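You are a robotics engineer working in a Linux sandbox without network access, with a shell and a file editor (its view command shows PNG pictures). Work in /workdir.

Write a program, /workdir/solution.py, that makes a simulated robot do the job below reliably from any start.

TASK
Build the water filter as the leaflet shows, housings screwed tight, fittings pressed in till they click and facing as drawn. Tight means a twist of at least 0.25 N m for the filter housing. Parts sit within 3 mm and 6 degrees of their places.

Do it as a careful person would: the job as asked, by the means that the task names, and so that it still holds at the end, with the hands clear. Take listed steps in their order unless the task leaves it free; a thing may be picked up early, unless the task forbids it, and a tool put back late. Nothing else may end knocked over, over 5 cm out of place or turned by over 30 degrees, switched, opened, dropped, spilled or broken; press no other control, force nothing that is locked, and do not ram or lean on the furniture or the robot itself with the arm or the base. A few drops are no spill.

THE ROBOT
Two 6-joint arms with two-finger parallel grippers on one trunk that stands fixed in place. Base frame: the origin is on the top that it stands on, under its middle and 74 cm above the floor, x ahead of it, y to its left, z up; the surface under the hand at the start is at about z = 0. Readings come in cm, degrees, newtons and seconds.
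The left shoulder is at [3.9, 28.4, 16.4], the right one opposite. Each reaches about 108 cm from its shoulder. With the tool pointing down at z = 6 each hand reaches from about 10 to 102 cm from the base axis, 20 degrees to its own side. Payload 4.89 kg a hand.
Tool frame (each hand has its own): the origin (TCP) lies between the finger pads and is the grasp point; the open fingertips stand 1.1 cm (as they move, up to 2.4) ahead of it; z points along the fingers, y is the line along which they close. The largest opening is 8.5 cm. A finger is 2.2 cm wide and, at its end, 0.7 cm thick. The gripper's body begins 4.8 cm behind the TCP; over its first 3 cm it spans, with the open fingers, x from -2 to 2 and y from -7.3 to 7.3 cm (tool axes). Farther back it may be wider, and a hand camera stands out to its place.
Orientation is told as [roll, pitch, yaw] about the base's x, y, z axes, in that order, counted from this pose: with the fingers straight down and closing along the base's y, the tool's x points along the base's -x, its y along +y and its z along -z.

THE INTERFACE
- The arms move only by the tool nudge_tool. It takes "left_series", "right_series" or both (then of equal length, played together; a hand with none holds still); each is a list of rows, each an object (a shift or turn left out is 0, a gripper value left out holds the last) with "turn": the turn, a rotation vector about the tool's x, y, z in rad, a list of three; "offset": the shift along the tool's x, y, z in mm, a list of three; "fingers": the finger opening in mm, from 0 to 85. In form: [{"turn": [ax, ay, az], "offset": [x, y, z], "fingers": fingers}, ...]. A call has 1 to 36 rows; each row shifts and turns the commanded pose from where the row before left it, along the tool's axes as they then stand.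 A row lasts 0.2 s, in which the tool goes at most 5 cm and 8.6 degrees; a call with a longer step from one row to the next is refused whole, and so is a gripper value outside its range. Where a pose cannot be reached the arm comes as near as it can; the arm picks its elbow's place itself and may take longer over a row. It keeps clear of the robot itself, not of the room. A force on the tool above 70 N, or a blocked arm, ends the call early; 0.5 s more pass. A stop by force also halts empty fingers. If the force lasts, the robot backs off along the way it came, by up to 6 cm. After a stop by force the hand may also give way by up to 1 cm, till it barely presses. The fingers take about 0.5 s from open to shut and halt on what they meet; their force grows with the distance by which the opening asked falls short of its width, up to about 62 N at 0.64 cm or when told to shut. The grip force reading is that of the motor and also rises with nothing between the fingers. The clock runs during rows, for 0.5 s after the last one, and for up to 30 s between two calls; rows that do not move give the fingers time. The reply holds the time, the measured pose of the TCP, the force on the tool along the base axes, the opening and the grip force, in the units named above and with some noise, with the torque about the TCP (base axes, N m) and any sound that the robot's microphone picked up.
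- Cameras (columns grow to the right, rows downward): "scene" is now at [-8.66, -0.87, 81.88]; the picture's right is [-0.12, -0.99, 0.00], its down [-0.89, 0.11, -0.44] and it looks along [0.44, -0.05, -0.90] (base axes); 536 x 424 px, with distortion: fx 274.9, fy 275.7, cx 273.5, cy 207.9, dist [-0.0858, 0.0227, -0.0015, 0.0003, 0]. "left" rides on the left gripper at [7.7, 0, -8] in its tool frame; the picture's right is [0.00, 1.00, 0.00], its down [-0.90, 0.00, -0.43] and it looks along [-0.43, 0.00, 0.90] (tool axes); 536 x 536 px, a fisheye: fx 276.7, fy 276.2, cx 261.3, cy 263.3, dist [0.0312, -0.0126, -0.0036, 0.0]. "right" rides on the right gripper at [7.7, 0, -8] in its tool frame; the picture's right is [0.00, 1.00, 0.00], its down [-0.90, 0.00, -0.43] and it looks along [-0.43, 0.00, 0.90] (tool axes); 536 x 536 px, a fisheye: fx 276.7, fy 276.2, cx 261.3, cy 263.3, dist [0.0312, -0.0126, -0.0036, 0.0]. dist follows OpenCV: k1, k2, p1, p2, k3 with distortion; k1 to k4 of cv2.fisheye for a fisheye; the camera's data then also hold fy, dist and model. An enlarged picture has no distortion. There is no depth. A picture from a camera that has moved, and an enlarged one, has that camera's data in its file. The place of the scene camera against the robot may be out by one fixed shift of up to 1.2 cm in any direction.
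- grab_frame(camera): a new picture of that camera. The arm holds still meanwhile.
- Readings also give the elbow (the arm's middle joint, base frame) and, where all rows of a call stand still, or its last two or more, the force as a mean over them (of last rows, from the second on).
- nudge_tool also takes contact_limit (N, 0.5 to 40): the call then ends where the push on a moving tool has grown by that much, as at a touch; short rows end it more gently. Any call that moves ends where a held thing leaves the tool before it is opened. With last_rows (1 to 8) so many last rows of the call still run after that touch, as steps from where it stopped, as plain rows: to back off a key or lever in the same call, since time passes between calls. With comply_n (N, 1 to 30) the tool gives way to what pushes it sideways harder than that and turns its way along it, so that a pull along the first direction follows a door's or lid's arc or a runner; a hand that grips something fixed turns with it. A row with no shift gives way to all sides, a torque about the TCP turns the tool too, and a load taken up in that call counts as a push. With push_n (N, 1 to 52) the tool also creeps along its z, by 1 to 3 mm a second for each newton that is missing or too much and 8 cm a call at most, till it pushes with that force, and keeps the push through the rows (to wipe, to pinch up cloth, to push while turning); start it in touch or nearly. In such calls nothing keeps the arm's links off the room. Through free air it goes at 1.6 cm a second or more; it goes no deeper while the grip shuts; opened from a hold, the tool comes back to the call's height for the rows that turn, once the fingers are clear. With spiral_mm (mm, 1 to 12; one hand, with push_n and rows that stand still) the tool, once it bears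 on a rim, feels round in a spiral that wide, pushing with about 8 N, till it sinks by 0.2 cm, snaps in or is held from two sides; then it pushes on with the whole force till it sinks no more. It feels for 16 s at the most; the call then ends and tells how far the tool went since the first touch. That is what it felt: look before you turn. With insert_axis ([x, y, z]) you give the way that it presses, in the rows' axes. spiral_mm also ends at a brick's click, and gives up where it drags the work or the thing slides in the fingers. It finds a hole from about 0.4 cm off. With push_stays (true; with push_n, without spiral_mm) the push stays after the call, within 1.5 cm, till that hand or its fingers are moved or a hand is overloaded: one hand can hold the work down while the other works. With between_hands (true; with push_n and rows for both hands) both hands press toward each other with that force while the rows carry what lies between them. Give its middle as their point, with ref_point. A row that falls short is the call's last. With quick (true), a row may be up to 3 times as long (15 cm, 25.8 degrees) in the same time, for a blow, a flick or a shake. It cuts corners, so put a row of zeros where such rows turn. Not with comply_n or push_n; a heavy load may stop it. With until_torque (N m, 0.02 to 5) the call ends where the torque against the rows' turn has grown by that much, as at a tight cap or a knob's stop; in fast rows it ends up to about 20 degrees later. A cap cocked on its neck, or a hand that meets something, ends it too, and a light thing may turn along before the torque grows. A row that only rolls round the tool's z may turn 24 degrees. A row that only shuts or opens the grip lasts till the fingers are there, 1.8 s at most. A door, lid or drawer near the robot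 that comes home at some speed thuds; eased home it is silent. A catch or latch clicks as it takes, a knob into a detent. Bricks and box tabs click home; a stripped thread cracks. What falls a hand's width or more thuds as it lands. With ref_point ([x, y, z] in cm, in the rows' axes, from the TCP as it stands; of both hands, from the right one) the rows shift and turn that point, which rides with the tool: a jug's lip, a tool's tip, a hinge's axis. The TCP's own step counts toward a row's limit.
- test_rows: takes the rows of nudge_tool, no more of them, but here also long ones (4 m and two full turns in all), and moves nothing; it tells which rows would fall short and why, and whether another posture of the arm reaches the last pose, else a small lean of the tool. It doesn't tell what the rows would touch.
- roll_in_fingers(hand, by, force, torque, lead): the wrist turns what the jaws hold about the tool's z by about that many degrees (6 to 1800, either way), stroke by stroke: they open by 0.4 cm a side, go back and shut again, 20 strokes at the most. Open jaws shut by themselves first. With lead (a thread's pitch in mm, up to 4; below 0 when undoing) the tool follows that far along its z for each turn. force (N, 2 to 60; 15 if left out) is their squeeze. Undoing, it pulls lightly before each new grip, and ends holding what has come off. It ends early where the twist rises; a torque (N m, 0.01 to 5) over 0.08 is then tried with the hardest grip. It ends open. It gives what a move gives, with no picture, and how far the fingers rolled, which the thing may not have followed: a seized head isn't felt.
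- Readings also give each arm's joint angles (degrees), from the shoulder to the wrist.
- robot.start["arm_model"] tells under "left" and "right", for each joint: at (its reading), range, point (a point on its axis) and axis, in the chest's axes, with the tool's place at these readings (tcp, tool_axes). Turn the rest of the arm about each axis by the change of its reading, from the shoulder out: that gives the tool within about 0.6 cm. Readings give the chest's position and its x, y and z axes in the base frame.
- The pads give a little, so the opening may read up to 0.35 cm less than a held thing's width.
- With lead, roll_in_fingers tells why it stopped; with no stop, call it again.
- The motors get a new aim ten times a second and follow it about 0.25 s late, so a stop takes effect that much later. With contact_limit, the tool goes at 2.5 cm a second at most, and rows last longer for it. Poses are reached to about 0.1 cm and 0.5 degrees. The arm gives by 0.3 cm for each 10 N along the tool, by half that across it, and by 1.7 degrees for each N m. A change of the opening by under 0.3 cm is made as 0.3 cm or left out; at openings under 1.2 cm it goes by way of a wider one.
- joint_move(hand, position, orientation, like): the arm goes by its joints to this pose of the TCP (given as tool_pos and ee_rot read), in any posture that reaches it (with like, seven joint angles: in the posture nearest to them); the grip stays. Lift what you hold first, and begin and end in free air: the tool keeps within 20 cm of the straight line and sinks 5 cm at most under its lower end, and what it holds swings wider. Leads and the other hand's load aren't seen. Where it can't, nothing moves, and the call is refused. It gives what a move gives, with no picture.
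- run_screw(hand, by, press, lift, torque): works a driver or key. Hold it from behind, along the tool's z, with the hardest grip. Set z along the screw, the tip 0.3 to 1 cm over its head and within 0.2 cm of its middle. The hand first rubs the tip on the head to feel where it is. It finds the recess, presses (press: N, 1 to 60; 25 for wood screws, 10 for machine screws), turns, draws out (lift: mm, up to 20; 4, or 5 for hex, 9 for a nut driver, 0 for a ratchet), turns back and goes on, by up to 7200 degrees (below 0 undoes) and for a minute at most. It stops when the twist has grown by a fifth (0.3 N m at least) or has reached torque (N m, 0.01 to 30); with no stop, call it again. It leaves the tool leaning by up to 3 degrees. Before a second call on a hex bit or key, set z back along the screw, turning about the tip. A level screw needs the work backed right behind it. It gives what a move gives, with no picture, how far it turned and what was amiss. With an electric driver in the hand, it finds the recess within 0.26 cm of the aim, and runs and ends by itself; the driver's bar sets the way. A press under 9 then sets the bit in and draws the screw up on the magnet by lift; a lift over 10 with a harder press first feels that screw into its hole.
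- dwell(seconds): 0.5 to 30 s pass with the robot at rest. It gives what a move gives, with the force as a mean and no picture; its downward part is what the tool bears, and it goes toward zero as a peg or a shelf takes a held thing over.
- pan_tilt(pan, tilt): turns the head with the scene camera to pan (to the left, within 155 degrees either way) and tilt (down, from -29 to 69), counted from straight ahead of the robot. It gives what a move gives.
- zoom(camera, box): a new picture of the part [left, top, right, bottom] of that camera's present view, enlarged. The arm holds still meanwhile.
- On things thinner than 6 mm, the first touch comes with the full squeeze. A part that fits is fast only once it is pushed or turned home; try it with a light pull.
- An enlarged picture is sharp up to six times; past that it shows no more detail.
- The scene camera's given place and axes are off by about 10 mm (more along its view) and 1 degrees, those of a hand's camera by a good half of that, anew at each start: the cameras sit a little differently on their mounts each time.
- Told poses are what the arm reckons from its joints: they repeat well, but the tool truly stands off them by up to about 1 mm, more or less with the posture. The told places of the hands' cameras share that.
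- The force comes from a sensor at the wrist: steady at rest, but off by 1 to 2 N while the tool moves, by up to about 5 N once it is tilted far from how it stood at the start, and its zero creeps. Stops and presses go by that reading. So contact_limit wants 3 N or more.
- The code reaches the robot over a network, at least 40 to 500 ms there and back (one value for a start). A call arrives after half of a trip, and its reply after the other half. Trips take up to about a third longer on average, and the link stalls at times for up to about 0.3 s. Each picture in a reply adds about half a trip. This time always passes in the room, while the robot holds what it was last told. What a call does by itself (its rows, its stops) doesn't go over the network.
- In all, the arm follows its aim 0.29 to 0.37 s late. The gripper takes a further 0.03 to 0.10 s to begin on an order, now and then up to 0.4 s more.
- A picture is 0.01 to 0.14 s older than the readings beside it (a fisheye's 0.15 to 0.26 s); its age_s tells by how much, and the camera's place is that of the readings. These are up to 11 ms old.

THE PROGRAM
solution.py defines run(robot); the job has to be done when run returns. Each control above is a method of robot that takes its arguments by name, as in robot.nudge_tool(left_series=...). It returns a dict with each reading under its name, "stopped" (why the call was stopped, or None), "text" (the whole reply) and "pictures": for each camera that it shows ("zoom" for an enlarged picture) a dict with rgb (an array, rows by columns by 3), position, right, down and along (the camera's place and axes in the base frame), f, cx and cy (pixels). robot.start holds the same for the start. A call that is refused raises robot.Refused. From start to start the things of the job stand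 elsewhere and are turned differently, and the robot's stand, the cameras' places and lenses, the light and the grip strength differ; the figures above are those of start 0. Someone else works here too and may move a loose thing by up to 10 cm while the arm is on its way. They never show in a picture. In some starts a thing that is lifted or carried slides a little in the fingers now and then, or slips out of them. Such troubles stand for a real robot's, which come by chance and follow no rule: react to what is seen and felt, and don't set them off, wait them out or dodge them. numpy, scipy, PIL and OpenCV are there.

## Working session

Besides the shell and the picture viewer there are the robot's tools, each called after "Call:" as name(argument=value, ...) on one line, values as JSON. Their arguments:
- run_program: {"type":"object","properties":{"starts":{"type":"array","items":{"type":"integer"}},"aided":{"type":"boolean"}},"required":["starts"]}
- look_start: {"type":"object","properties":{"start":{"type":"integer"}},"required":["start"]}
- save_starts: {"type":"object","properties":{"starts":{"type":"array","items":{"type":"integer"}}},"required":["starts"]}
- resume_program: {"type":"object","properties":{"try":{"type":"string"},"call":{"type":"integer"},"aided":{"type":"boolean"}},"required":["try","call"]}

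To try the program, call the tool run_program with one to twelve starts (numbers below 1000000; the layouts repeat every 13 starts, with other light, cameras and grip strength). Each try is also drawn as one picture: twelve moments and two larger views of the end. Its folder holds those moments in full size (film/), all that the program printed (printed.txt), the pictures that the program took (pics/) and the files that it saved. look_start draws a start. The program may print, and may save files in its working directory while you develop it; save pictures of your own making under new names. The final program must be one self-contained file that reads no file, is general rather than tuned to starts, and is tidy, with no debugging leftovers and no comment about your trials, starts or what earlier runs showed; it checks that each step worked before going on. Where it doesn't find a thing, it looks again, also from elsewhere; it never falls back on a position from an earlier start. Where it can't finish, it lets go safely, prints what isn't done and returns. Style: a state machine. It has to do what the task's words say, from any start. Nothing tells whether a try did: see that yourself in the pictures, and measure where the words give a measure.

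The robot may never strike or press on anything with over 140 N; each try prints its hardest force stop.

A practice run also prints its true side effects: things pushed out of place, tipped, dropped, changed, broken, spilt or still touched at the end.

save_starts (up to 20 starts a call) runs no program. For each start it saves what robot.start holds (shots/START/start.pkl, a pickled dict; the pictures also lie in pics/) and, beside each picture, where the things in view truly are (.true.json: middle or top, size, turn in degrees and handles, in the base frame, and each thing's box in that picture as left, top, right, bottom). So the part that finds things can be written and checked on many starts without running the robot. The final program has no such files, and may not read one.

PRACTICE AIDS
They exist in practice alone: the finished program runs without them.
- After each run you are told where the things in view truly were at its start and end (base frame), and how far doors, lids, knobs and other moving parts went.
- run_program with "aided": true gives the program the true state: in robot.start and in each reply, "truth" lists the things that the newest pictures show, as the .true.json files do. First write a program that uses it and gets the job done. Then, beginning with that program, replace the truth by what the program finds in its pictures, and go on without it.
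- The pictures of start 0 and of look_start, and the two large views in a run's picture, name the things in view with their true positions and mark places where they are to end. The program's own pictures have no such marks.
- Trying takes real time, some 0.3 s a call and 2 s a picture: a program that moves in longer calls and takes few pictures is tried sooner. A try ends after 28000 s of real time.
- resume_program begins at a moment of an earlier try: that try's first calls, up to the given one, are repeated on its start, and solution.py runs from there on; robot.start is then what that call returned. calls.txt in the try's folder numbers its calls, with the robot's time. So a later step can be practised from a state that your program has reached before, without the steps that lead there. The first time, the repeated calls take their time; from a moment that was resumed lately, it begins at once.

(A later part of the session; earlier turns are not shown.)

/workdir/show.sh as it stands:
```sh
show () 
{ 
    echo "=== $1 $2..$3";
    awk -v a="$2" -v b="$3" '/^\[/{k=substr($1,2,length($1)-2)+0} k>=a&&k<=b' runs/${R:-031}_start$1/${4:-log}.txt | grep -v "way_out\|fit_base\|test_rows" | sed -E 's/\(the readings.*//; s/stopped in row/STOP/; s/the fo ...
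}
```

```bash
cd /workdir; export R=041; source show.sh; show 92 27 39 log 220; show 97 27 40 log 220
```

```text
=== 92 27..39
[27] choose #157 t238 real666 gasket at the green dot
[28] locate #157 t238 real666 gasket at the green dot
      detect ['gasket'] any=(False,)
          gasket 0.82 [29.21 36.28  1.8 ] t0.0 y-0 | true [29.2, 36.3, 2.1] t0 y-90.0 err [ 0.01 -0.02 -0.05] 
[29] pick #163 t245 real674 gasket at the green dot
      first_move gasket n5 1.99 left w0.72 gcost0.00 lean0 open2.3 -> gasket at the green dot lean0 
      fit in pick moved [-0.04  0.01  0.  ] [-0.  0. -0.] agree 0.83 vis 0.77 0.83 | true [29.2, 36.3, 2.1] t0 y-90.0 err [-0.03 -0.01 -0.05]
  !!! TROUBLE the fingers did not shut on the part as planned
[30] recover #170 t256 real683 gasket at the green dot
[31] choose #173 t260 real690 gasket at the green dot
[32] locate #173 t260 real690 gasket at the green dot
      detect ['gasket'] any=(False,)
          gasket 0.80 [30.77 36.05  1.8 ] t0.0 y-0 | true [30.8, 36.0, 2.1] t0 y-92.0 err [-0.03  0.05 -0.05] 
[33] pick #179 t268 real699 gasket at the green dot
      first_move gasket n5 1.86 left w0.72 gcost0.00 lean0 open2.3 -> gasket at the green dot lean0 
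      fit in pick moved [ 0.02 -0.02  0.  ] [0. 0. 0.] agree 0.86 vis 0.82 0.86 | true [30.8, 36.0, 2.1] t0 y-92.0 err [-0.01  0.02 -0.05]
  !!! TROUBLE the part has slipped out
[34] recover #188 t287 real716 gasket at the green dot
[35] seek #191 t291 real719 gasket at the green dot
      detect ['gasket'] any=(False,)
          gasket 0.86 [31.09 35.91  1.71] t15.2 y0 | true [31.2, 35.9, 2.0] t17 y-85.0 err [-0.05  0.01 -0.05] 
      detect [] any=(True,) 
[36] seek #200 t304 real738 gasket at the green dot
[37] choose #200 t304 real738 gasket at the green dot
[38] locate #200 t304 real738 gasket at the green dot
      detect ['gasket'] any=(False,)
          gasket 0.81 [31.08 35.89  1.79] t16.1 y0 | true [31.2, 35.9, 2.0] t17 y-85.0 err [-0.05 -0.02  0.03] 
[39] pick #209 t316 real751 gasket at the green dot
      first_move gasket n3 1.63 left w0.72 gcost0.00 lean16 open2.3 -> gasket at the green dot lean0 
      fit in pick moved [0.   0.08 0.  ] [-0.  -0.   0.2] agree 0.82 vis 0.84 0.82 | true [31.2, 35.9, 2.0] t17 y-85.0 err [-0.05  0.06  0.03]
      measure_grip 0.84 d[ 0.06  0.01 -0.03] r[ 0.1 -1.3 -0.1] w0.68 at [31.08 35.95  4.98] t16.1 y86 | true [31.2, 35.9, 5.2] t17 y-85.0 err [-0.05  0.05  0.02] 
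=== 97 27..40
[27] choose #157 t241 real672 gasket at the green dot
[28] locate #157 t241 real672 gasket at the green dot
      detect ['gasket'] any=(False,)
          gasket 0.81 [25.27 36.7   1.8 ] t0.0 y0 | true [25.2, 36.7, 2.1] t0 y-89.0 err [ 0.07  0.   -0.05] 
[29] pick #163 t251 real682 gasket at the green dot
      first_move gasket n5 2.29 right w0.72 gcost0.00 lean0 open2.3 -> gasket at the green dot lean0 
      fit in pick moved [-0.02  0.09  0.  ] [-0. -0. -0.] agree 0.81 vis 0.78 0.81 | true [25.2, 36.7, 2.1] t0 y-89.0 err [ 0.05  0.09 -0.05]
      measure_grip 0.84 d[-0.03 -0.02 -0.11] r[ 0.3 -1.9 -0.1] w0.66 at [25.26 36.79  5.12] t1.8 y-15 | true [25.2, 36.7, 5.3] t1 y-89.0 err [0.05 0.09 0.07] 
[30] bring #175 t274 real702 gasket at the green dot
      first_move gasket n2 1.84 right w0.72 gcost0.00 lean4 open0.7 -> gasket at the green dot lean2 
  !!! TROUBLE the move ended early: STOP 8 (right hand): the held thing left the tool; the commanded pose is now the measured one
[31] recover #177 t277 real706 gasket at the green dot
[32] seek #180 t282 real709 gasket at the green dot
      detect ['gasket'] any=(False,)
          gasket 0.78 [27.94 22.68  1.36] t7.7 y0 | true [28.0, 22.6, 1.9] t14 y-144.0 err [-0.03  0.06 -0.29] 
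      detect [] any=(True,) 
[33] seek #191 t294 real727 gasket at the green dot
[34] choose #191 t294 real727 gasket at the green dot
[35] locate #191 t294 real727 gasket at the green dot
      detect ['gasket'] any=(False,)
          gasket 0.75 [27.9  22.63  1.51] t7.3 y0 | true [28.0, 22.6, 1.9] t14 y-144.0 err [-0.07  0.04 -0.15] 
[36] pick #197 t303 real736 gasket at the green dot
      first_move gasket n6 1.89 left w0.72 gcost0.00 lean7 open1.4 -> gasket at the green dot lean0 
      fit in pick moved [0.08 0.05 0.  ] [ 0.  0. -0.] agree 0.65 vis 0.81 0.65 | true [28.0, 22.6, 1.9] t14 y-144.0 err [ 0.01  0.09 -0.15]
  !!! TROUBLE the fingers did not shut on the part as planned
[37] recover #207 t322 real753 gasket at the green dot
[38] choose #210 t326 real759 gasket at the green dot
[39] locate #210 t326 real759 gasket at the green dot
      detect ['gasket'] any=(False,)
          gasket 0.85 [27.95 23.06  1.66] t11.5 y0 | true [28.0, 23.0, 1.9] t13 y-151.0 err [-0.    0.06  0.01] 
[40] pick #216 t333 real768 gasket at the green dot
      first_move gasket n3 1.67 left w0.72 gcost0.00 lean11 open2.3 -> gasket at the green dot lean0 
      fit in pick moved [ 0.02 -0.01  0.  ] [-0.  0.  0.] agree 0.86 vis 0.83 0.86 | true [28.0, 23.0, 1.9] t13 y-151.0 err [0.02 0.05 0.01]
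      measure_grip 0.84 d[-0.01  0.02 -0.08] r[ 0.  -0.9 -0.1] w0.66 at [27.95 23.05  4.83] t11.6 y94 | true [28.0, 23.0, 5.0] t13 y-152.0 err [-0.    0.05  0.08] 
```

```bash
cd /workdir; export R=041; source show.sh; show 92 29 30 detail 260; show 92 33 34 detail 260; show 103 29 35 detail 260
```

```text
=== 92 29..30
[29] pick #163 t245 real674 gasket at the green dot
      first_move gasket n5 1.99 left w0.72 gcost0.00 lean0 open2.3 -> gasket at the green dot lean0 
   #164 nudge l n1  f23.200000000000003 -> [35.95, 26.17, 13.42] [-33.4, 25.0, -104.2] w2.28 g0 F[-0.8, 0.2, 3.2] M[-0.27, -0.27, -0.03]  
   #166 nudge l n3  f -> [33.94, 30.41, 10.66] [-19.2, 11.7, -106.9] w2.28 g0 F[-0.6, 0.1, 1.7] M[-0.1, -0.14, -0.01]  
   #167 nudge l n5 {'contact_limit': 12} f -> [31.47, 35.66, 7.35] [-0.2, -0.2, -105.0] w2.28 g0 F[0.2, -0.2, 0.4] M[0.03, 0.01, 0.0]  
   #168 zoom left [112, 195, 313, 397]
      fit in pick moved [-0.04  0.01  0.  ] [-0.  0. -0.] agree 0.83 vis 0.77 0.83 | true [29.2, 36.3, 2.1] t0 y-90.0 err [-0.03 -0.01 -0.05]
   #169 nudge l n7 {'contact_limit': 6} f -> [31.41, 35.69, 4.4] [-0.2, -0.2, -105.0] w2.28 g0 F[0.0, 0.0, 0.7] M[0.02, -0.01, 0.02]  
   #170 nudge l n1  f0.0 -> [31.39, 35.69, 4.3] [-0.2, -0.2, -105.0] w0.00 g50 F[0.2, -0.1, 0.5] M[0.03, 0.02, 0.01] STOP 1 (left hand): the held thing left the tool; the commanded pose is now the measured one 
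  !!! TROUBLE the fingers did not shut on the part as planned
[30] recover #170 t256 real683 gasket at the green dot
   #171 nudge l n3  f -> [31.39, 35.69, 4.32] [-0.2, -0.1, -105.0] w0.00 g49 F[0.0, -0.1, 0.5] M[0.02, -0.01, 0.01]  
   #172 nudge l n1  f7.0 -> [31.39, 35.69, 4.32] [-0.2, -0.1, -105.0] w0.80 g0 F[0.2, -0.2, 0.1] M[0.03, 0.0, 0.01]  
   #173 nudge l n6  f -> [31.38, 35.68, 8.29] [-0.2, -0.1, -105.0] w0.80 g0 F[0.4, -0.3, -0.1] M[0.05, 0.05, -0.01]  
=== 92 33..34
[33] pick #179 t268 real699 gasket at the green dot
      first_move gasket n5 1.86 left w0.72 gcost0.00 lean0 open2.3 -> gasket at the green dot lean0 
   #180 nudge l n1  f23.200000000000003 -> [27.97, 28.68, 16.7] [-27.9, -7.0, 175.7] w2.28 g0 F[-1.2, -0.2, 1.8] M[-0.1, -0.19, -0.05]  
   #182 nudge l n28  f -> [30.58, 33.27, 11.71] [11.5, 6.5, -20.4] w2.28 g0 F[-0.1, -0.2, 0.8] M[-0.02, -0.04, 0.0]  
   #183 nudge l n25 {'contact_limit': 12} f -> [32.77, 37.17, 7.4] [0.2, -0.3, 120.1] w2.28 g0 F[0.3, -0.4, 0.3] M[0.07, 0.03, 0.02]  
   #184 zoom left [198, 196, 399, 397]
      fit in pick moved [ 0.02 -0.02  0.  ] [0. 0. 0.] agree 0.86 vis 0.82 0.86 | true [30.8, 36.0, 2.1] t0 y-92.0 err [-0.01  0.02 -0.05]
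   #185 nudge l n7 {'contact_limit': 6} f -> [32.76, 37.16, 4.4] [0.3, -0.3, 120.0] w2.28 g0 F[0.1, 0.3, 0.8] M[-0.05, 0.02, 0.0]  
   #186 nudge l n1  f0.0 -> [32.75, 37.16, 4.49] [0.0, 0.0, 120.0] w0.64 g60 F[0.0, -0.1, 3.0] M[-0.07, 0.12, -0.01]  
   #187 nudge l n5  f -> [32.74, 37.19, 6.15] [-0.2, 0.0, 120.0] w0.00 g49 F[0.2, -0.2, 0.4] M[0.02, 0.02, 0.0] STOP 3 (left hand): the held thing left the tool; the commanded pose is now the measured one 
   #188 zoom left [198, 222, 417, 441]
  !!! TROUBLE the part has slipped out
[34] recover #188 t287 real716 gasket at the green dot
   #189 nudge l n3  f -> [32.74, 37.19, 6.14] [-0.2, 0.0, 120.0] w0.00 g49 F[0.5, 0.1, -0.4] M[-0.01, 0.06, 0.01]  
   #190 nudge l n1  f13.399999999999999 -> [32.74, 37.18, 6.14] [-0.2, 0.0, 120.0] w1.28 g0 F[0.4, -0.1, 0.1] M[0.01, 0.04, 0.0]  
   #191 nudge l n6  f -> [32.75, 37.16, 10.15] [-0.2, 0.0, 120.0] w1.28 g0 F[0.3, -0.3, 0.0] M[0.05, 0.02, 0.0]  
=== 103 29..35
[29] pick #166 t251 real647 gasket at the green dot
      first_move gasket n5 1.98 left w0.72 gcost0.00 lean0 open2.3 -> gasket at the green dot lean0 
   #167 nudge l n1  f23.200000000000003 -> [40.31, 38.32, 14.25] [-34.7, 16.4, -57.4] w2.31 g0 F[-0.1, -1.3, -0.3] M[0.14, 0.03, -0.11]  
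   #169 nudge l n2  f -> [36.94, 38.84, 11.7] [-22.3, 8.9, -58.5] w2.31 g0 F[0.2, -0.8, 0.0] M[0.1, 0.05, -0.06]  
   #170 nudge l n5 {'contact_limit': 12} f -> [31.27, 39.63, 7.39] [0.0, 0.1, -59.9] w2.31 g0 F[0.3, 0.1, 0.3] M[-0.01, 0.04, 0.0]  
   #171 zoom left [134, 195, 321, 382]
      fit in pick moved [-0.02  0.01  0.  ] [-0. -0.  0.] agree 0.82 vis 0.80 0.82 | true [29.2, 38.5, 2.1] t0 y-90.0 err [-0.01 -0.02 -0.05]
   #172 nudge l n2  f -> [31.16, 39.62, 7.37] [0.0, 0.2, -59.9] w2.31 g0 F[0.1, 0.0, 0.5] M[0.0, 0.02, -0.01]  
   #173 nudge l n6 {'contact_limit': 6} f -> [31.1, 39.65, 4.41] [0.0, 0.1, -59.9] w2.31 g0 F[-0.3, -0.4, 0.5] M[0.04, -0.05, 0.0]  
   #174 nudge l n2  f -> [31.23, 39.63, 4.33] [0.0, 0.2, -59.9] w2.31 g0 F[-0.2, -0.3, 0.6] M[0.03, -0.03, 0.0]  
   #175 nudge l n1  f0.0 -> [31.23, 39.63, 4.33] [0.0, 0.2, -59.9] w0.69 g45 F[-0.2, -0.4, 0.7] M[0.07, -0.04, -0.01]  
   #176 nudge l n5  f -> [31.21, 39.62, 7.54] [0.0, 0.2, -59.9] w0.00 g34 F[-0.2, -0.3, 0.0] M[0.04, -0.01, -0.02] STOP 5 (left hand): the held thing left the tool; the commanded pose is now the measured one 
   #177 zoom left [120, 219, 323, 422]
  !!! TROUBLE the part has slipped out
[30] recover #177 t266 real662 gasket at the green dot
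   #178 nudge l n3  f -> [31.21, 39.62, 7.53] [0.0, 0.1, -59.9] w0.00 g35 F[-0.4, -0.4, -0.1] M[0.06, -0.04, -0.01]  
   #179 nudge l n1  f13.899999999999999 -> [31.21, 39.62, 7.53] [0.0, 0.1, -59.9] w1.41 g0 F[-0.3, -0.3, -0.1] M[0.05, -0.04, -0.02]  
   #180 nudge l n6  f -> [31.2, 39.63, 11.57] [0.0, 0.1, -59.9] w1.41 g0 F[0.1, -0.2, -0.2] M[0.04, 0.0, -0.02]  
[31] seek #180 t271 real665 gasket at the green dot
   #182 nudge l n8  f -> [29.14, 32.62, 36.49] [-0.1, 12.0, -89.9] w1.41 g0 F[0.0, -0.2, -1.0] M[0.06, 0.01, -0.03]  
   #183 zoom left [136, 71, 394, 329]
   #185 nudge l n13  f -> [41.82, 24.81, 31.63] [-32.1, 0.1, -142.1] w1.41 g0 F[-0.1, -1.1, -1.1] M[0.17, 0.05, -0.08]  
   #186 zoom left [136, 72, 394, 330]
   #188 nudge l n10  f -> [23.44, 19.59, 30.98] [-34.1, 7.7, 170.5] w1.41 g0 F[-0.2, -0.7, -1.0] M[0.13, -0.05, -0.02]  
   #189 zoom left [136, 70, 394, 328]
      detect ['gasket'] any=(False,)
          gasket 0.84 [29.12 38.4   1.8 ] t0.0 y0 | true [29.2, 38.4, 2.1] t0 y-88.0 err [-0.08  0.   -0.05] 
      detect [] any=(True,) 
[32] seek #189 t280 real675 gasket at the green dot
[33] choose #189 t280 real675 gasket at the green dot
[34] locate #189 t280 real675 gasket at the green dot
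   #191 nudge l n21  f -> [29.1, 32.51, 17.61] [0.3, 12.0, -90.2] w1.41 g0 F[-0.2, -0.9, 0.1] M[0.1, -0.04, -0.01]  
   #192 zoom left [163, 99, 368, 304]
   #194 nudge l n13  f -> [28.93, 27.25, 14.27] [-35.0, 16.2, -147.2] w1.41 g0 F[-0.1, -0.9, -1.3] M[0.16, 0.04, -0.05]  
   #195 zoom left [165, 99, 371, 305]
      detect ['gasket'] any=(False,)
          gasket 0.82 [29.16 38.37  1.8 ] t0.0 y0 | true [29.2, 38.4, 2.1] t0 y-88.0 err [-0.04 -0.03 -0.05] 
[35] pick #195 t292 real685 gasket at the green dot
      first_move gasket n5 1.99 left w0.72 gcost0.00 lean0 open2.3 -> gasket at the green dot lean0 
   #196 nudge l n1  f23.200000000000003 -> [28.93, 27.25, 14.27] [-35.0, 16.2, -147.2] w2.28 g0 F[0.1, -0.9, -1.1] M[0.15, 0.04, -0.03]  
   #198 nudge l n3  f -> [30.08, 32.26, 10.87] [-15.5, 10.9, -135.0] w2.28 g0 F[0.0, -1.2, -0.5] M[0.16, 0.0, -0.03]  
   #199 nudge l n5 {'contact_limit': 12} f -> [31.24, 37.16, 7.42] [-0.1, 0.1, -120.2] w2.28 g0 F[-0.5, -0.8, 0.3] M[0.13, -0.07, -0.02]  
   #200 zoom left [133, 195, 321, 382]
      fit in pick moved [-0.01  0.03  0.  ] [-0.  0. -0.] agree 0.79 vis 0.78 0.79 | true [29.2, 38.4, 2.1] t0 y-88.0 err [-0.06 -0.01 -0.05]
   #201 nudge l n2  f -> [31.09, 37.34, 7.31] [-0.1, 0.2, -120.2] w2.28 g0 F[0.0, -0.5, 0.6] M[0.09, -0.02, -0.01]  
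   #202 nudge l n2  f -> [31.19, 37.24, 7.32] [-0.1, 0.2, -120.2] w2.28 g0 F[-0.2, -0.1, 0.4] M[0.02, -0.03, 0.0]  
   #203 nudge l n7 {'contact_limit': 6} f -> [31.19, 37.24, 4.23] [-0.1, 0.2, -120.2] w2.28 g0 F[-0.1, -0.4, 0.9] M[0.05, -0.02, 0.0]  
   #204 nudge l n2  f -> [31.18, 37.23, 4.33] [-0.1, 0.2, -120.2] w2.28 g0 F[-0.2, -0.3, 0.9] M[0.04, -0.03, 0.0]  
   #205 nudge l n1  f0.0 -> [31.18, 37.23, 4.33] [-0.1, 0.2, -120.2] w0.69 g45 F[-0.1, -0.3, 0.6] M[0.05, -0.01, 0.0]  
   #206 nudge l n5  f -> [31.2, 37.24, 7.56] [-0.1, 0.1, -120.2] w0.69 g46 F[-0.3, -0.1, -0.2] M[0.03, -0.05, -0.01]  
   #207 zoom left [120, 220, 323, 423]
      measure_grip 0.80 d[ 0.02 -0.03 -0.08] r[-0.  -2.7 -0.2] w0.69 at [29.17 38.44  5.08] t2.6 y-120 | true [29.2, 38.5, 5.3] t0 y-89.0 err [-0.02 -0.05  0.03] 
```

```bash
cd /workdir; cat src/60_plan.py; cat dbg.py
```

```text
# ------------------------------------------------------------------- choosing grasps and places

STEEPEST, LIFT, LET_GO, SHOVE = 72, 3.2, 0.7, 6.0
MOVE_COST, UNSURE_COST, GUESS = 1.0, 2.5, 0.2
ANY_LEAN, BITES = (0, 15, 30, 38, 45, 52, 60, 75, 90), (0.15, 0.4, 0.8, 1.2)


def pinch(point, closing, width, line, leans=ANY_LEAN, bites=BITES, cost=0.0, sides=(0, -0.55, 0.55)):
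    """Where the pads may bear on a part: along the line through the point. The tool leans from the
    part's axis by one of the leans, its fingertips pass the point by one of the bites, and the
    point lies off the pads' middle by one of the sides."""
    return np.array(point, float), closing, width, line, leans, bites, cost, sides


PINCHES = {
    GASKET: [pinch((0, 2.32, 0.35), Y, 0.72, 0.15 * Z, [0], [0.24]),
             pinch((0, 2.32, 0.25), Y, 0.72, 0.15 * Z, (-60, -40, -20, 0, 20, 40, 60), (0.35, 0.7), 0.4),
             pinch((0, 2.36, 0.33), Y, 0.6, 0.08 * Z, (-35, -20, 20, 35), [0.1], 0.4, (-0.85, 0.85)),
             pinch((2.46, 0, 0.25), Z, 0.5, 0.2 * Y, (-45, 0, 45), (0.35, 0.7), 0.4)],
    CARTRIDGE: [pinch((0, 0, z), Y, 3.3, 1.3 * Z, ANY_LEAN, BITES[1:], cost) for z, cost in ((7.2, 0), (5.5, 0.1))],
    PLUG: [pinch((0, 0, 1.75), Y, 1.58, 0.55 * Z, bites=(0.0, 0.2, 0.45)),
           pinch((0, 0, 0.95), Y, 2.98, 0.15 * Z, (0, 30, 45, 60, 75, 90, 105, 120, 135, 150, 180), (0.25, 0.5), 0.3)],
    HOUSING: [pinch((0, 0, z), Y, 5.3, 1.3 * Z, leans, BITES[1:], cost) for z, leans, cost in
              ((8.2, ANY_LEAN, 0), (6.0, ANY_LEAN, 0.1), (1.5, (120, 135, 150), 0.3))],
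    GAUGE: [pinch(DIAL, X, 1.7, 1.2 * Z, (0, 15, 30, 50, 70), (0.4, 0.9)), pinch(DIAL, Y, 3.78, 0.8 * X, cost=0.2),
            *(pinch(DIAL, turn(X, slant) @ Y, 3.78, 0.8 * X, (45, 60, 75, 90), (0.15, 0.6), 0.4) for slant in (-50, -25, 25, 50)),
            pinch((0, 0, 3.05), Z, 6.09, 0.3 * Y, (0, 15, 30, 45, 135, 150, 165, 180), (0.3, 0.55), 0.5),
            pinch((0, 0, 1.15), Y, 1.32, 0.6 * Z, (60, 75, 90, 105, 120), (0.3, 0.55), 0.6)],
    ELBOW: [pinch((0, 0, 2.9), Y, 2.0, 1.0 * Z, ANY_LEAN + (105, 120)),
            pinch((0, 0, 2.0), Y, 2.0, 0.8 * Z, (135, 150, 180), (0.3, 0.6), 0.2),
            pinch((1.04, 0, 3.03), X, 4.08, 0.55 * Z, ANY_LEAN + (105, 120), (0.25, 0.5), 0.2),
            pinch((0, 0, 1.5), X, 2.0, 0.3 * Z, (60, 75, 90, 105, 120), (0.3, 0.6), 0.4),
            pinch((2.2, 0, 3.03), Z, 1.58, 0.6 * X, (45, 60, 75, 90), (0.3, 0.6), 0.4),
            pinch((0, 0, 2.1), Z, 4.2, 0.4 * Y, (45, 60, 75, 90, 105, 120, 135), (0.3, 0.6), 0.4)],
    KNOB: [pinch((0, 0, 1.2), Y, 2.44, 0.65 * Z, bites=(0.15, 0.4, 0.65)),
           pinch((0, 0, 0.7), Y, 2.44, 0.65 * Z, (120, 135, 150, 180), (0.15, 0.4))],
    COLLAR: [pinch((0, 0, 0.55), Y, 3.3, 0.4 * Z, (0, 10, 20, 45, 60, 75), (0.15, 0.35))],
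    SPOUT: [pinch((0.55, 0, 13.15), Y, 1.0, 1.2 * Z, (0, 15), [1.2]),
            *(pinch((0, 0, z), X, 1.0, 1.3 * Z, (45, 60, 90), cost=0.5) for z in (7, 9.5))]}


class Grasp:
    """The tool's pose in a part's frame, the width between the pads there, how poor the hold is,
    and how far back along its axis the hand is clear of the part.

    A sure grasp, which is one by the part's first pinch, holds it true enough to hook it on or click it in."""

    _known = {}

    def __init__(self, G, width, cost=0.0, approach=3.0, is_sure=False):
        self.G, self.width, self.cost, self.approach, self.is_sure = G, width, cost, approach, is_sure

    @classmethod
    def all_of(cls, kind):
        if kind.shape not in cls._known:
            cls._known[kind.shape] = [grasp for k, each in enumerate(PINCHES[kind.shape])
                                      for grasp in cls.of_pinch(kind, k == 0, *each)]
        return cls._known[kind.shape]

    @classmethod
    def of_pinch(cls, kind, is_sure, point, closing, width, line, leans, bites, cost, sides):
        body = np.vstack([kind.shape.skin()[:, :3], kind.shape.creases()[:, :3]])
        contact, length = point + np.linspace(-1, 1, 21)[:, None] * line, 2 * np.linalg.norm(line)
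        leans = sorted({sign * lean for lean in leans for sign in ([1] if kind.is_round else [1, -1])})
        upright, tip = unit(cross(closing, cross(closing, Z)) if closing[2] < 1 else -X), fingertip(width)
        for lean, bite, side, y in itertools.product(leans, bites, sides, (closing, -closing)):
            z = turn(closing, lean) @ upright
            G = pose(point + side * cross(y, z) + (bite - tip) * z, np.array([cross(y, z), y, z]).T)
            touching, part = carry(inverse(G), contact), carry(inverse(G), body)
            held = length * np.mean((np.abs(touching[:, 0]) < 0.95) & (touching[:, 2] < tip - 0.05))
            if ((lean or not side) and held >= min(0.65, 0.75 * length)
                    and Gripper.at(width + 0.4).shape.distance(part).min() > 0.13):
                yield cls(G, width, cost + 0.5 * max(0, 1 - held / min(length, 2.0)) + 0.2 * abs(side),
                          max(3.0, tip + 0.8 - part[np.abs(part[:, 0]) < 1.6, 2].min()), is_sure)

    def askew(self):
        """Poorer grasps close to this one. A loose part turns to fit the pads as they shut."""
        tips = np.array([0, 0, fingertip(self.width) - 0.3])
        return [Grasp(self.G @ backed(pivoted(np.eye(4), turn(X, a) @ turn(Z, b), tips), back), self.width + 0.1,
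                      self.cost + 0.6 + 0.02 * (abs(a) + abs(b)) + back, self.approach)
                for a, b, back in itertools.product((-12, 0, 12), (-12, 0, 12), (0, 0.25)[:1 + (self.width > 0.8)]) if a or b or back]


class Seat:
    """A place for a part, on the base, a board or the table.

    The part meets the seat's mouth at the height `mouth` over its place. It has to come down straight
    from the height `shaft` on, and comes to rest at the height `landing`. `fit` tells what then makes it
    fast: 'hook' (and press), 'push', 'click' or 'screw'."""

    def __init__(self, name, kind, support, T, mouth, shaft=0.0, landing=0.0, fit=None, any_yaw=False, cost=0.0):
        self.name, self.kind, self.support, self.T = name, KINDS[kind], support, T
        self.mouth, self.shaft, self.landing, self.fit = mouth, max(shaft, mouth), landing, fit
        self.any_yaw, self.cost = any_yaw, cost

    def frame(self, world):
        return {'base': world.base, 'table': np.eye(4), **world.boards}[self.support]

    def poses(self):
        """The poses on the support, differing in more than a round part's spin, that put a part in this seat."""
        if not self.any_yaw or (self.kind.is_round and tilt(self.T) < 1):
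            return self.T[None]
        middle = pose(self.T[:3, 3] if tilt(self.T) < 1 else carry(self.T, self.kind.shape.centre))
        return middle @ SPINS[::2] @ inverse(middle) @ self.T


def assembly():
    """The seats in the base, in the leaflet's order."""
    def stage(kind, z, mouth, **more):
        return [Seat(f'{kind.format(colour)} at the {colour} dot', kind.format(colour), 'base', pose((x, 0, z)), mouth, **more)
                for colour, x in STAGES.items()]

    def fitting(kind, port, z, mouth, yaw=0, fit='click'):
        return [Seat(kind, kind, 'base', flat_pose(*PORTS[port], yaw, z), mouth, fit=fit)]

    return (stage('gasket', SLAB_TOP, 1.8, landing=2.0, fit='hook') + stage('{} cartridge', SLAB_TOP, 1.8)
            + stage('plug', 10.9, 0.8, fit='push') + stage('housing', 3.68, 1.32, shaft=9.6, landing=0.95, fit='screw')
            + fitting('gauge', 'gauge', 3.4, 1.2, -90) + fitting('elbow', 'elbow', 3.4, 1.2, 180)
            + fitting('knob', 'knob', 3.84, 1.21) + fitting('collar', 'spout', SLAB_TOP, 1.4, fit=None)
            + fitting('spout', 'spout', 3.4, 1.2))


HOLDERS = [Seat('holder', kind, side, pose(place), *heights, any_yaw=True) for kind, side, place, *heights in (
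    *(('plug', 'left', (-0.2, y, 1.2), 0.8) for y in (-7.8, 0, 7.8)), ('elbow', 'right', (-7.8, 6, 1.4), 1.2),
    ('gauge', 'right', (-7.8, 0, 1.4), 1.2), ('spout', 'right', (-0.5, 6.8, 1.4), 1.6, 2.8))]
STEADY = {  # how a part may be left on the table: (tilt, spin, cost)
    GASKET: [(0, 0, 0), (35, 0, 0.3)], COLLAR: [(0, 0, 0)], PLUG: [(41, 0, 0.2), (122, 0, 0.2)],
    **dict.fromkeys((CARTRIDGE, HOUSING, KNOB), [(0, 0, 0), (90, 0, 0.8)]),
    GAUGE: [(90, 0, 0), (90, 180, 0)], ELBOW: [(90, 85, 0), (90, -85, 0)], SPOUT: [(90, 90, 0), (90, -90, 0)]}


def roomy_places(world, thing):
    """Up to four points on the table with room for the thing and a hand."""
    places = grid((22, -42), (52, 42), 2, 1.0)
    room = gaps(np.pad(places, ((0, 0), (0, 1))), world.bodies(thing) + world.room, 9, table=False)
    found = []
    for k in np.argsort(0.08 * np.linalg.norm(places - (40, 0, 0), axis=1) - room):
        if room[k] > min(thing.kind.shape.size + 0.5, 7) and all(np.linalg.norm(places[k] - old) > 11 for old in found):
            found.append(places[k] * (1, 1, 0))
    return found[:4]


def stopovers(world, thing):
    """Seats in which a part may be set down for a new grasp: free holders, and roomy places on the table.

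    Each stay on the table makes the next one dearer, most of all at the same place."""
    kind, taken = thing.kind, [other.body for other in world.things if other is not thing]
    seats = [seat for seat in HOLDERS if seat.kind is kind and clash((kind.shape, seat.frame(world) @ seat.T), taken) < 0.02]
    return seats + [Seat('table', kind.name, 'table', shifted(kind.resting(turn(Y, lean) @ turn(Z, spin)), place), 0.0,
                         any_yaw=True, cost=cost + sum(0.4 + (np.linalg.norm(place - old) < 6) for old in thing.stays))
                    for place in roomy_places(world, thing) for lean, spin, cost in STEADY[kind.shape]]


def topplings(world, thing):
    """Seats on the table in which a part leans so far from how it now lies that it will fall into another rest."""
    leans = [thing.kind.resting(turn(turn(Z, way) @ X, 60) @ thing.T[:3, :3]) for way in range(0, 360, 45)]
    return [Seat('table', thing.kind.name, 'table', shifted(T, place), 0.0, any_yaw=True)
            for place in roomy_places(world, thing)[:2] for T in leans]


def shoves(hands, thing):
    """Ways to push a hemmed-in thing into the open with shut fingers, the best first: (hand, pose to start from, shift)."""
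    world, pads = hands[0].world, Gripper.at(0).balls[Gripper.at(0).on_pad, :3]
    skin, bodies, offers = posed(thing.kind.shape.skin(), [thing.T])[0], world.bodies(thing) + world.room, []
    points = skin[skin[:, 2] > 0.4, :3]
    leans = [np.eye(3)] + [turn(axis, degrees) for axis in (X, Y) for degrees in (-30, -15, 15, 30)]
    for heading in SPINS[::2, :3, :3]:
        way, starts, cost = heading[:, 0], [], []
        room = [gaps(skin + np.r_[way * far, 0], bodies, table=False).min() for far in (0, 1, SHOVE / 2, SHOVE)]
        if min(room) < min(room[0], 0) - 0.1:
            continue
        for point, lean, roll in itertools.product(points[::1 + len(points) // 17], leans, SPINS[::6, :3, :3]):
            R = heading @ lean @ roll @ DOWN
            height = max(point[2] - 0.6, 0.15) - (pads @ R[2]).min()
            starts.append(pose(np.r_[(point - 1.7 * way - fingertip(0) * R[:, 2])[:2], height], R))
            cost.append(lean_cost(-R[2, 2]) + 3 * max(-R[:, 2] @ way, 0) + 0.2 * np.linalg.norm(cross(point - thing.centre, way)))
        starts, remote = np.array(starts), abs(thing.centre[0] + SHOVE * way[0] - 36)
        cost = np.array(cost) + 0.2 * remote - 0.5 * room[-1] + hands[0].dice.uniform(0, 0.4, len(cost))
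        for back, far, shunned in ((0, 0, [thing.body]), (4, 0, [thing.body]), (0, SHOVE / 2, []), (0, SHOVE, [])):
            left = np.isfinite(cost)
            cost[left] += 0.5 * crowding([shifted(backed(T, back), far * way) for T in starts[left]], 0, bodies + shunned)
        offers += [(each, T, SHOVE * way) for each, T in zip(cost, starts) if np.isfinite(each)]
    return ((hand, T, shift) for _, T, shift in sorted(offers, key=lambda offer: offer[0]) for hand in hands
            if hand.can_take([T, backed(T, 4), shifted(T, shift)]))


class Move:
    """How a hand takes a thing, which stands at `source`, and in which pose on a seat's support it leaves it."""

    def __init__(self, cost, hand, grasp, source, opening, seat, target):
        self.cost, self.hand, self.grasp, self.source, self.opening = cost, hand, grasp, source, opening
        self.seat, self.target = seat, target


def lean_cost(downward):
    """What it costs to lean the tool, from the downward share of its axis."""
    lean = np.degrees(np.arccos(np.clip(downward, -1, 1)))
    return np.where(lean < STEEPEST, 0.5 * (lean / 40) ** 2, np.inf)


def crowding(poses, opening, bodies):
    """How badly the gripper is hemmed in at each pose; infinite where it would touch something."""
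    gripper = Gripper.at(opening)
    free = gaps(posed(gripper.balls, poses), bodies, 1.5)
    short = np.clip(1 - free / np.where(gripper.on_pad, 0.5, 1.2), 0, None)
    cost = 1.2 * short.max(axis=1) ** 2 + 0.02 * (short ** 2).sum(axis=1)
    return np.where((free > np.where(gripper.on_pad, 0.06, 0.25)).all(axis=1), cost, np.inf)


def station(hand, thing, stances, grasp, spare, rise, shunned=()):
    """The best of a thing's stances in which to take or leave it: (cost, index); the index is None if none will do.

    The hand comes or goes along its own axis when open by `spare`, and straight up by `rise` when shut."""
    bodies, poses = hand.world.bodies(thing) + hand.world.room, stances @ grasp.G
    cost = lean_cost(-poses[:, 2, 2]) + 0.0008 * np.degrees(np.arccos(np.clip(poses[:, :3, 0] @ hand.aim[:3, 0], -1, 1)))
    for P in shunned:
        cost += 1.5 * (np.abs(poses[:, :3, :3] - P[:3, :3]).max(axis=(1, 2)) < 0.45)
    for k in np.flatnonzero(np.isfinite(cost)):
        cost[k] += np.inf if hand.joints(poses[k]) is None else 0
    worst = np.zeros(len(poses))
    for more, back, up in ((spare, 0, 0), (0, 0, 0), (spare, grasp.approach / 2, 0), (spare, grasp.approach, 0),
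                           (0, 0, rise / 3), (0, 0, 2 * rise / 3), (0, 0, rise)):
        left = np.isfinite(cost + worst)
        if left.any():
            moved = [raised(backed(P, back), up) for P in poses[left]]
            worst[left] = np.maximum(worst[left], crowding(moved, grasp.width + more, bodies))
    for k in np.argsort(cost + worst):
        if not np.isfinite(cost[k] + worst[k]):
            break
        if hand.can_take([poses[k], backed(poses[k], grasp.approach), raised(poses[k], rise)]):
            return cost[k] + worst[k], k
    return np.inf, None


def askew_grasps(world, thing):
    """The askew grasps that have the most room round a hemmed-in thing."""
    stances, bodies, offers = thing.kind.stances(thing.T), world.bodies(thing) + world.room, []
    for grasp in Grasp.all_of(thing.kind):
        steep = stances[(stances @ grasp.G)[:, 2, 2] < -0.6]
        offers += [(near.cost + crowding(steep @ near.G, near.width + LET_GO, bodies).min(), near)
                   for near in (grasp.askew() if len(steep) else ())]
    return [grasp for cost, grasp in sorted(offers, key=lambda offer: offer[0])[:120] if np.isfinite(cost)]


class Planner:
    """Finds the cheapest chain of up to three moves that brings a thing to one of the goal seats.

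    A table holds the cost of every hold (hand, grasp) at every stop (seat, stances); stop 0 is where
    the thing is. It starts with guesses, and only the entries on the best chain are worked out."""

    def __init__(self, hands, thing, goals, more_grasps=(), in_hand=None):
        self.thing, self.world, kind = thing, hands[0].world, thing.kind
        self.holds = [in_hand] * bool(in_hand) + list(itertools.product(hands, [*Grasp.all_of(kind), *more_grasps]))
        self.stops = [(None, kind.stances(thing.T))] + [(seat, seat.frame(self.world) @ kind.stances(T))
                                                        for seat in goals + stopovers(self.world, thing) for T in seat.poses()]
        self.is_goal = np.array([seat in goals for seat, _ in self.stops])
        self.fees = np.array([seat.cost if seat else np.inf for seat, _ in self.stops])
        self.dues = np.array([grasp.cost + MOVE_COST + 0.3 * (hand.outward * thing.centre[1] < 0) for hand, grasp in self.holds])
        self.extras = UNSURE_COST * np.outer([not grasp.is_sure for _, grasp in self.holds],
                                             [seat in goals and seat.fit in ('hook', 'click') for seat, _ in self.stops])
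        axes = np.array([grasp.G[:3, 2] for _, grasp in self.holds])
        balls = np.vstack([posed(Gripper.at(grasp.width).balls, [grasp.G]) for _, grasp in self.holds])

        @functools.lru_cache(None)
        def guess(*upward):
            above_table = (balls @ np.r_[upward[:3], -1]).min(axis=1) + upward[3] > 0
            return np.where(above_table, lean_cost(-axes @ upward[:3]) + GUESS, np.inf)

        self.table = np.array([np.min([guess(*T[2].round(4)) for T in stances], axis=0) for _, stances in self.stops]).T
        self.worked = {}
        if in_hand:
            self.table[:, 0] = np.inf
            self.table[0, 0], self.worked[0, 0] = 0, (0, 0)

    def best_chain(self):
        """The cost of the chain that looks best, and its entries (hold, stop), two for each move."""
        table, onward, layers = self.table + self.extras, np.where(self.is_goal, self.fees, np.inf), []
        for _ in range(3):
            holding = (table + onward).min(axis=1) + self.dues
            layers.append((onward, holding))
            onward = np.where(self.is_goal, 0, (table + holding[:, None]).min(axis=0)) + self.fees
        chain, stop = [], 0
        for onward, holding in reversed(layers):
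            if not self.is_goal[stop]:
                hold = (table[:, stop] + holding).argmin()
                chain += [(hold, stop), (hold, (table[hold] + onward).argmin())]
                stop = chain[-1][1]
        return (table[:, 0] + layers[-1][1]).min(), chain

    def work_out(self, hold, stop):
        (hand, grasp), (seat, stances) = self.holds[hold], self.stops[stop]
        rise, landing = (seat.shaft - seat.landing + 1.5, seat.landing) if seat else (LIFT, 0)
        best = (np.inf, None, None)
        for spare, penalty in [(LET_GO, 0)] if seat and seat.support == 'base' else [(1.6, 0), (LET_GO, 0.3)]:
            if best[0] > self.table[hold, stop] - GUESS + penalty:
                cost, index = station(hand, self.thing, pose(Z * landing) @ stances, grasp, spare, rise,
                                      () if seat else self.thing.failed)
                best = min(best, (cost + penalty, index, spare), key=lambda entry: entry[0])
        self.table[hold, stop], self.worked[hold, stop] = best[0], best[1:]

    def first_move(self, dearest=np.inf):
        """The first move of the best chain, or None if there is no chain that costs less than `dearest`."""
        for _ in range(12000):
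            cost, chain = self.best_chain()
            if cost >= dearest:
                break
            guessed = [entry for entry in chain[:1] + chain[::-1] if entry not in self.worked]
            if not guessed:
                (hand, grasp), (seat, targets) = self.holds[chain[0][0]], self.stops[chain[1][1]]
                (source, spare), (target, _) = self.worked[chain[0]], self.worked[chain[1]]
                return Move(cost, hand, grasp, self.stops[0][1][source], grasp.width + spare, seat,
                            inverse(seat.frame(self.world)) @ targets[target])
            self.work_out(*guessed[0])
        return None


# offline: rebuild views and world of a state of a run
from ov import *
import types
def load(run):
    if not os.path.isdir(run): run=sorted(glob.glob('runs/*%s'%run))[-1]
    st=pickle.load(open(run+'/start.pkl','rb')); S=pickle.load(open(run+'/states.pkl','rb')); return run,st,S
OPT=dict(tool=bool(os.environ.get('TOOL')))
def recal(run):
    f=run+'/recal.pkl'
    if not os.path.exists(f):
        S=load(run)[2]; k=[i for i,s in enumerate(S) if s['name']=='survey'][-1]; b,V=state(run,k); R={}
        for h,vs in zip(b.hands,(V[:4],V[7:11])):
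            vs[3].robot_pieces=[]; base,q=calibrate(h.camera,b.world.base,vs[:3],vs[3],pad_marks(vs[3].w),vs[3].tool); R[h.side]=h.camera.fix; R['q'+h.side]=q; R['base'+h.side]=base
        pickle.dump(R,open(f,'wb'))
    return pickle.load(open(f,'rb'))
def state(run,k,when='after'):
    run,st,S=load(run); b=Builder(types.SimpleNamespace(start=st,Refused=KeyError)); w=b.world; snap=S[k][when]; seats=b.todo; b.todo=seats[len(seats)-snap['todo']:]
    w.base,w.leaflet,w.boards=snap['base'],snap['leaflet'],snap['boards']
    if w.boards: w.set_room()
    for name,T,score,seat,turned in snap['things']:
        t=Thing(KINDS[name],T,score); t.seat=None if seat is None else seats[seat]; t.turned=turned; w.things.append(t)
    b.thing=None if snap['thing'] is None else w.things[snap['thing']]
    H={h.side:h for h in b.hands}; b.hand=H[snap['hand']]; V=[]
    for h in b.hands: h.camera.fix,h.camera.white=S[k]['after']['cams'][h.side]
    if OPT['tool'] and k>1 and int(run.split('/')[-1][:3])<=33:
        for h in b.hands: h.camera.fix=recal(run)[h.side]
    for p in S[k]['pics']:
        b.link.readings=p['readings']; f=run+'/my/%04d.jpg'%p['n']
        cam=H[p['cam']].camera if p['cam'] in H else Camera('scene',st['pictures']['scene'])
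        v=View(cam,dict(p['pic'],rgb=cv2.imread(f)[...,::-1].copy()),H[p['cam']].T@H[p['cam']].mount if p['cam'] in H and (int(run.split('/')[-1][:3])>33 or OPT['tool']) else told_pose(p['pic']),b.hands[0].pieces()+b.hands[1].pieces()); v.n=p['n']; v.truth=p['readings'].get('truth')
        if p['cam'] in H: v.tool=H[p['cam']].T; v.w=H[p['cam']].width
        V.append(v)
    for h in b.hands: h.aim=h.T
    return b,V
if __name__=='__main__':
    ims=[]
    for a in sys.argv[2:]:
        b,V=state(sys.argv[1],int(a))
        for v in V:
            im=draw(v,[] if os.environ.get('RAW') else [t.body+((0,0,255) if t is b.thing else (0,255,255),) for t in b.world.things]+[(BASE,b.world.base,(0,255,0))],float(os.environ.get('S',.9)))
            cv2.putText(im,'[%s] #%d'%(a,v.n),(3,16),0,.5,(255,255,0),1); ims.append(im)
    sheet(ims,min(len(ims),int(os.environ.get('C',3))),'v/a.png')
```

```bash
cd /workdir; python3 dbg.py 041_start103 165 166 167; cp v/a.png v/b.png; RAW=1 python3 dbg.py 041_start103 165 166 167; cat src/35_finding.py
```

```text
# --------------------------------------------------------------------------- finding the parts

FOUND = 0.5
SPINS = np.array([flat_pose(0, 0, yaw) for yaw in range(0, 360, 15)])


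class Kind:
    """A sort of part.

    rests are the ways (tilt, spin about its own axis) in which it tends to lie, marks are (paint,
    points) on its outside, and lookalikes are moves in its own frame that hardly change its outline.
    faces are (middle, normal, has a spot) of two ends that only a spot in the middle of one tells apart."""

    def __init__(self, name, shape, paint, count, rests, tint=None, marks=(), lookalikes=(), faces=(),
                 is_round=True, reversible=False):
        self.name, self.shape, self.paint, self.count, self.tint = name, shape, paint, count, tint
        self.rests, self.marks, self.lookalikes, self.faces = rests, marks, lookalikes, faces
        self.is_round, self.reversible = is_round, reversible
        self.tolerance = float(np.clip(0.08 * shape.size, 0.2, 0.35))

    def resting(self, R):
        """The part turned by R, with its middle over the origin and its lowest point at height 0."""
        return pose(-np.r_[(R @ self.shape.centre)[:2], (self.shape.skin()[:, :3] @ R[2]).min()], R)

    def attitudes(self, any_way=False):
        """The attitudes that are worth a try in a search."""
        step = np.clip(np.degrees(3 * self.tolerance / self.shape.size), 10, 30) * (1.3 if any_way else 1)
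        rests, found = self.rests, []
        if any_way:
            leans = np.linspace(0, 180, 1 + 2 * int(np.ceil(90 / step)))
            rests = [(lean, spin) for lean in leans[leans <= (90 if self.reversible else 180)]
                     for spin in ([0] if self.is_round or lean % 180 == 0 else np.arange(0, 360, 45))]
        for lean, spin in rests:
            span = 180 if self.reversible and lean == 90 else 360
            count = max(1, round(span / step * (np.sin(np.radians(lean)) if self.is_round else 1)))
            found += [self.resting(turn(Z, yaw) @ turn(Y, lean) @ turn(Z, spin))
                      for yaw in np.linspace(0, span, count, endpoint=False)]
        return found

    def stances(self, T):
        """All poses that put the part just where T puts it."""
        if not self.is_round:
            return T[None]
        if tilt(T) > 1:
            T = T @ flat_pose(0, 0, angle_about(T[:3, 2], T[:3, 1], cross(Z, T[:3, 2])))
        ends = [T, T @ end_for_end(self.shape.centre)] if self.reversible and tilt(T) > 45 else [T]
        return np.concatenate([end @ SPINS for end in ends])

    def likeness(self, T, views, others):
        """How well the part at T fits the views: about 0.75 where it is, under 0.45 where it isn't."""
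        on_edges, visible = agreement(self.shape, T, views, others, self.tint)
        score = on_edges * min(1, 0.35 + painted(self.shape, T, views, self.paint, others)) * min(1, 0.6 + visible)
        for paint, points in self.marks:
            score *= min(1, 0.7 + 0.5 * painted(self.shape, T, views, paint, others, points))
        for view, (middle, normal, has_spot) in itertools.product(views, self.faces):
            rings = carry(T, [ring(middle, normal, radius) for radius in (0.1, 0.25, 0.8)])
            if unit(view.eye - carry(T, middle)) @ T[:3, :3] @ normal > 0.3 and not view.hidden(rings[2], others).any():
                tones = sample(view.tones, view.project(rings)).mean(axis=2)
                contrast = np.percentile(np.abs(tones[:2] - np.median(tones[2])), 80)
                score *= 1 - 0.2 * abs(has_spot - np.clip((contrast - 0.14) / 0.2, 0, 1))
        return score

    def score(self, T, views, others):
        """The likeness of a loose part, which cannot lie within the others."""
        return self.likeness(T, views, others) * (1 - clash((self.shape, T), others)) ** 2

    def refine(self, T, views, others):
        """The part that the views show near T."""
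        slack = [2 * self.tolerance] * 3 + [np.degrees(2 * self.tolerance / self.shape.size)] * 3
        T = fit(self.shape, T, views, [self.tolerance, self.tolerance / 2, 0.1, 0.06, 0.04], slack, others, self.tint)
        return Thing(self, T, self.score(T, views, others))

    def best_reading(self, thing, views, others):
        """The thing, or the lookalike of it that fits better, set straight if it stands."""
        rivals = sorted((thing.T @ move for move in self.lookalikes), key=lambda T: -self.score(T, views, others))
        thing = max([thing] + [self.refine(T, views, others) for T in rivals[:3]], key=lambda t: t.score)
        T = thing.T @ end_for_end(self.shape.centre) if self.reversible and tilt(thing.T) > 90 else thing.T
        if tilt(T) < 15:
            upright = pivoted(T, swing(T[:3, 2], Z), carry(T, self.shape.centre))
            level = min((0, BOARD_TOP, RAIL_TOP, SLAB_TOP), key=lambda z: abs(z - upright[2, 3]))
            if abs(level - upright[2, 3]) < (0.35 if self.reversible else 0.1):
                upright = raised(upright, level - upright[2, 3])
            upright = fit(self.shape, upright, views, [0.15, 0.1, 0.05], (0.3, 0.3, 0, 0, 0, 3), others, self.tint)
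            if tilt(T) < 2 + 4 / self.shape.size or self.score(upright, views, others) > thing.score - 0.04:
                T = upright
        return Thing(self, T, thing.score)


class Thing:
    """One part, with the tool poses that failed on it and the places where it has been laid on the table.

    In the filter it has a seat and may have been turned; once it has been pressed, `pressed` tells whether that went all the way."""

    def __init__(self, kind, T, score):
        self.kind, self.T, self.score = kind, T, score
        self.failed, self.stays, self.seat, self.pressed, self.turned = [], [], None, None, 0.0

    @property
    def centre(self):
        return carry(self.T, self.kind.shape.centre)

    @property
    def body(self):
        return self.kind.shape, self.T


def end_for_end(point, axis=Y, degrees=180):
    return pivoted(np.eye(4), turn(axis, degrees), np.array(point, float))


RED, BLUE, GREEN, DARK = (1, -0.8, -0.3), (-1, -0.3, 0.8), (-1, 0.4, -0.1), (-1, -1, -1)
STANDING, LYING, UPSIDE_DOWN, DIAL = (0, 0), (90, 0), (180, 0), np.array([0, 0, 4.2])
KINDS = {kind.name: kind for kind in (
    Kind('gasket', GASKET, 'red', 3, [STANDING], RED, reversible=True),
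    Kind('white cartridge', CARTRIDGE, 'white', 1, [STANDING, LYING], reversible=True),
    Kind('black cartridge', CARTRIDGE, 'black', 1, [STANDING, LYING], DARK, reversible=True),
    Kind('green cartridge', CARTRIDGE, 'green', 1, [STANDING, LYING], GREEN, reversible=True),
    Kind('plug', PLUG, 'blue', 3, [(lean, 0) for lean in (0, 20, 42, 65, 95, 122, 150, 180)], BLUE,
         lookalikes=[end_for_end((0, 0, 0.95), axis) for axis in (X, Y)]),
    Kind('housing', HOUSING, 'clear', 3, [STANDING, UPSIDE_DOWN, (80, 0), LYING, (100, 0)],
         lookalikes=[end_for_end(HOUSING.centre)]),
    Kind('gauge', GAUGE, 'any', 1, [STANDING, LYING, (90, 180)], is_round=False,
         marks=[('brass', ring(1.8 * Z, Z, 0.67))], faces=[(DIAL + 0.85 * X, X, True), (DIAL - 0.85 * X, -X, False)],
         lookalikes=[end_for_end(DIAL, X, a) @ flat_pose(0, 0, b) for a in range(0, 360, 15) for b in (0, 180)]),
    Kind('elbow', ELBOW, 'white', 1, [STANDING, (90, 90), (90, -90)], is_round=False,
         marks=[('bluish', ring((2.96, 0, 3.03), X, 0.61))], lookalikes=[end_for_end((0, 0, 3.03), X - Z)]),
    Kind('knob', KNOB, 'blue', 1, [(lean, 0) for lean in range(0, 181, 30)], BLUE,
         faces=[(0 * Z, -Z, True), (2 * Z, Z, False)], lookalikes=[end_for_end(KNOB.centre)]),
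    Kind('collar', COLLAR, 'metal', 1, [STANDING], reversible=True),
    Kind('spout', SPOUT, 'any', 1, [STANDING, (90, 90), (90, -90)], is_round=False))}


def clash(body, bodies):
    """The share of a body that lies in the table or in other bodies. A loose part counts as solid throughout."""
    shape, T = body
    points = carry(T, np.vstack([shape.skin()[:, :3], shape.core()]))
    depth = -points[:, 2]
    for other, place in bodies:
        depth = np.maximum(depth, -other.distance(carry(inverse(place), points), not len(other.boxes)))
    return np.clip((depth - 0.12) / 0.12, 0, 1).mean()


def resting_places(kind, world, views, centre, span):
    """Points near the centre, on the table, the boards and the base, over which the views show the part's paint."""
    shape, table = kind.shape, grid(centre[:2] - span, centre[:2] + span, 1.2 * kind.tolerance)
    on_board = (BOARD_TOP, RAIL_TOP) if shape.extent[2] < 0.6 else (BOARD_TOP + 0.1,)
    bare, places = np.ones(len(table), bool), []
    for T, half, heights in [(T, (12, 12), on_board) for T in world.boards.values()] + [(world.base, (17, 4.8), [SLAB_TOP])]:
        outside = (np.abs(carry(inverse(T), table)[:, :2]) - half).max(axis=1)
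        bare &= outside > -0.4 * shape.size
        places += [table[outside < 0.5] + Z * height for height in heights]
    places = np.vstack(places + [table[bare]])
    radius = shape.bore.min() + 0.2 if shape.bore.min() > 1 else 0.4 * shape.extent.min()
    heights = np.unique(np.round([carry(A, shape.centre)[2] for A in kind.attitudes()]))
    offsets = np.vstack([ring(z * Z, Z, radius)[::2] for z in heights])
    seen = sum(view.inside(view.project(places)).astype(int) for view in views)
    paint = sum(view.paint_plane(kind.paint).ravel()[view.indices(places, offsets)].max(axis=1) > 60 for view in views)
    return places[(seen >= 2) & (paint >= 2)]


def detect(wanted, world, zones, any_way=False, instead_of=None):
    """Looks for the wanted parts {kind: how many} in the zones (views, centre, span), and returns those found.

    instead_of is a known thing that is being looked for anew."""
    known, offers, found = world.bodies(instead_of) + world.room, [], []
    for (views, centre, span), (kind, count) in itertools.product(zones, wanted.items()):
        places = resting_places(kind, world, views, centre, span)
        seeds = [instead_of.T] if instead_of else []
        if len(places):
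            seeds += search(kind.shape, kind.paint, kind.attitudes(any_way), places, views, kind.tolerance, 6 + 6 * count)
        offers += [(kind.refine(T, views, known), views) for T in seeds if clash((kind.shape, T), known) < 0.5]
    while offers:
        best, views = max(offers, key=lambda offer: offer[0].score)
        thing = best.kind.best_reading(best, views, known)
        if thing.score < FOUND:
            break
        found.append(thing)
        known.append(thing.body)
        offers = [(other, views) for other, views in offers if other is not best and other.score > FOUND - 0.15
                  and sum(t.kind is other.kind for t in found) < wanted[other.kind]
                  and np.linalg.norm(other.centre - thing.centre) > 1.5]
        for other, views in offers:
            if np.linalg.norm(other.centre - thing.centre) < 15:
                other.score = other.kind.score(other.T, views, known)
    return found
```

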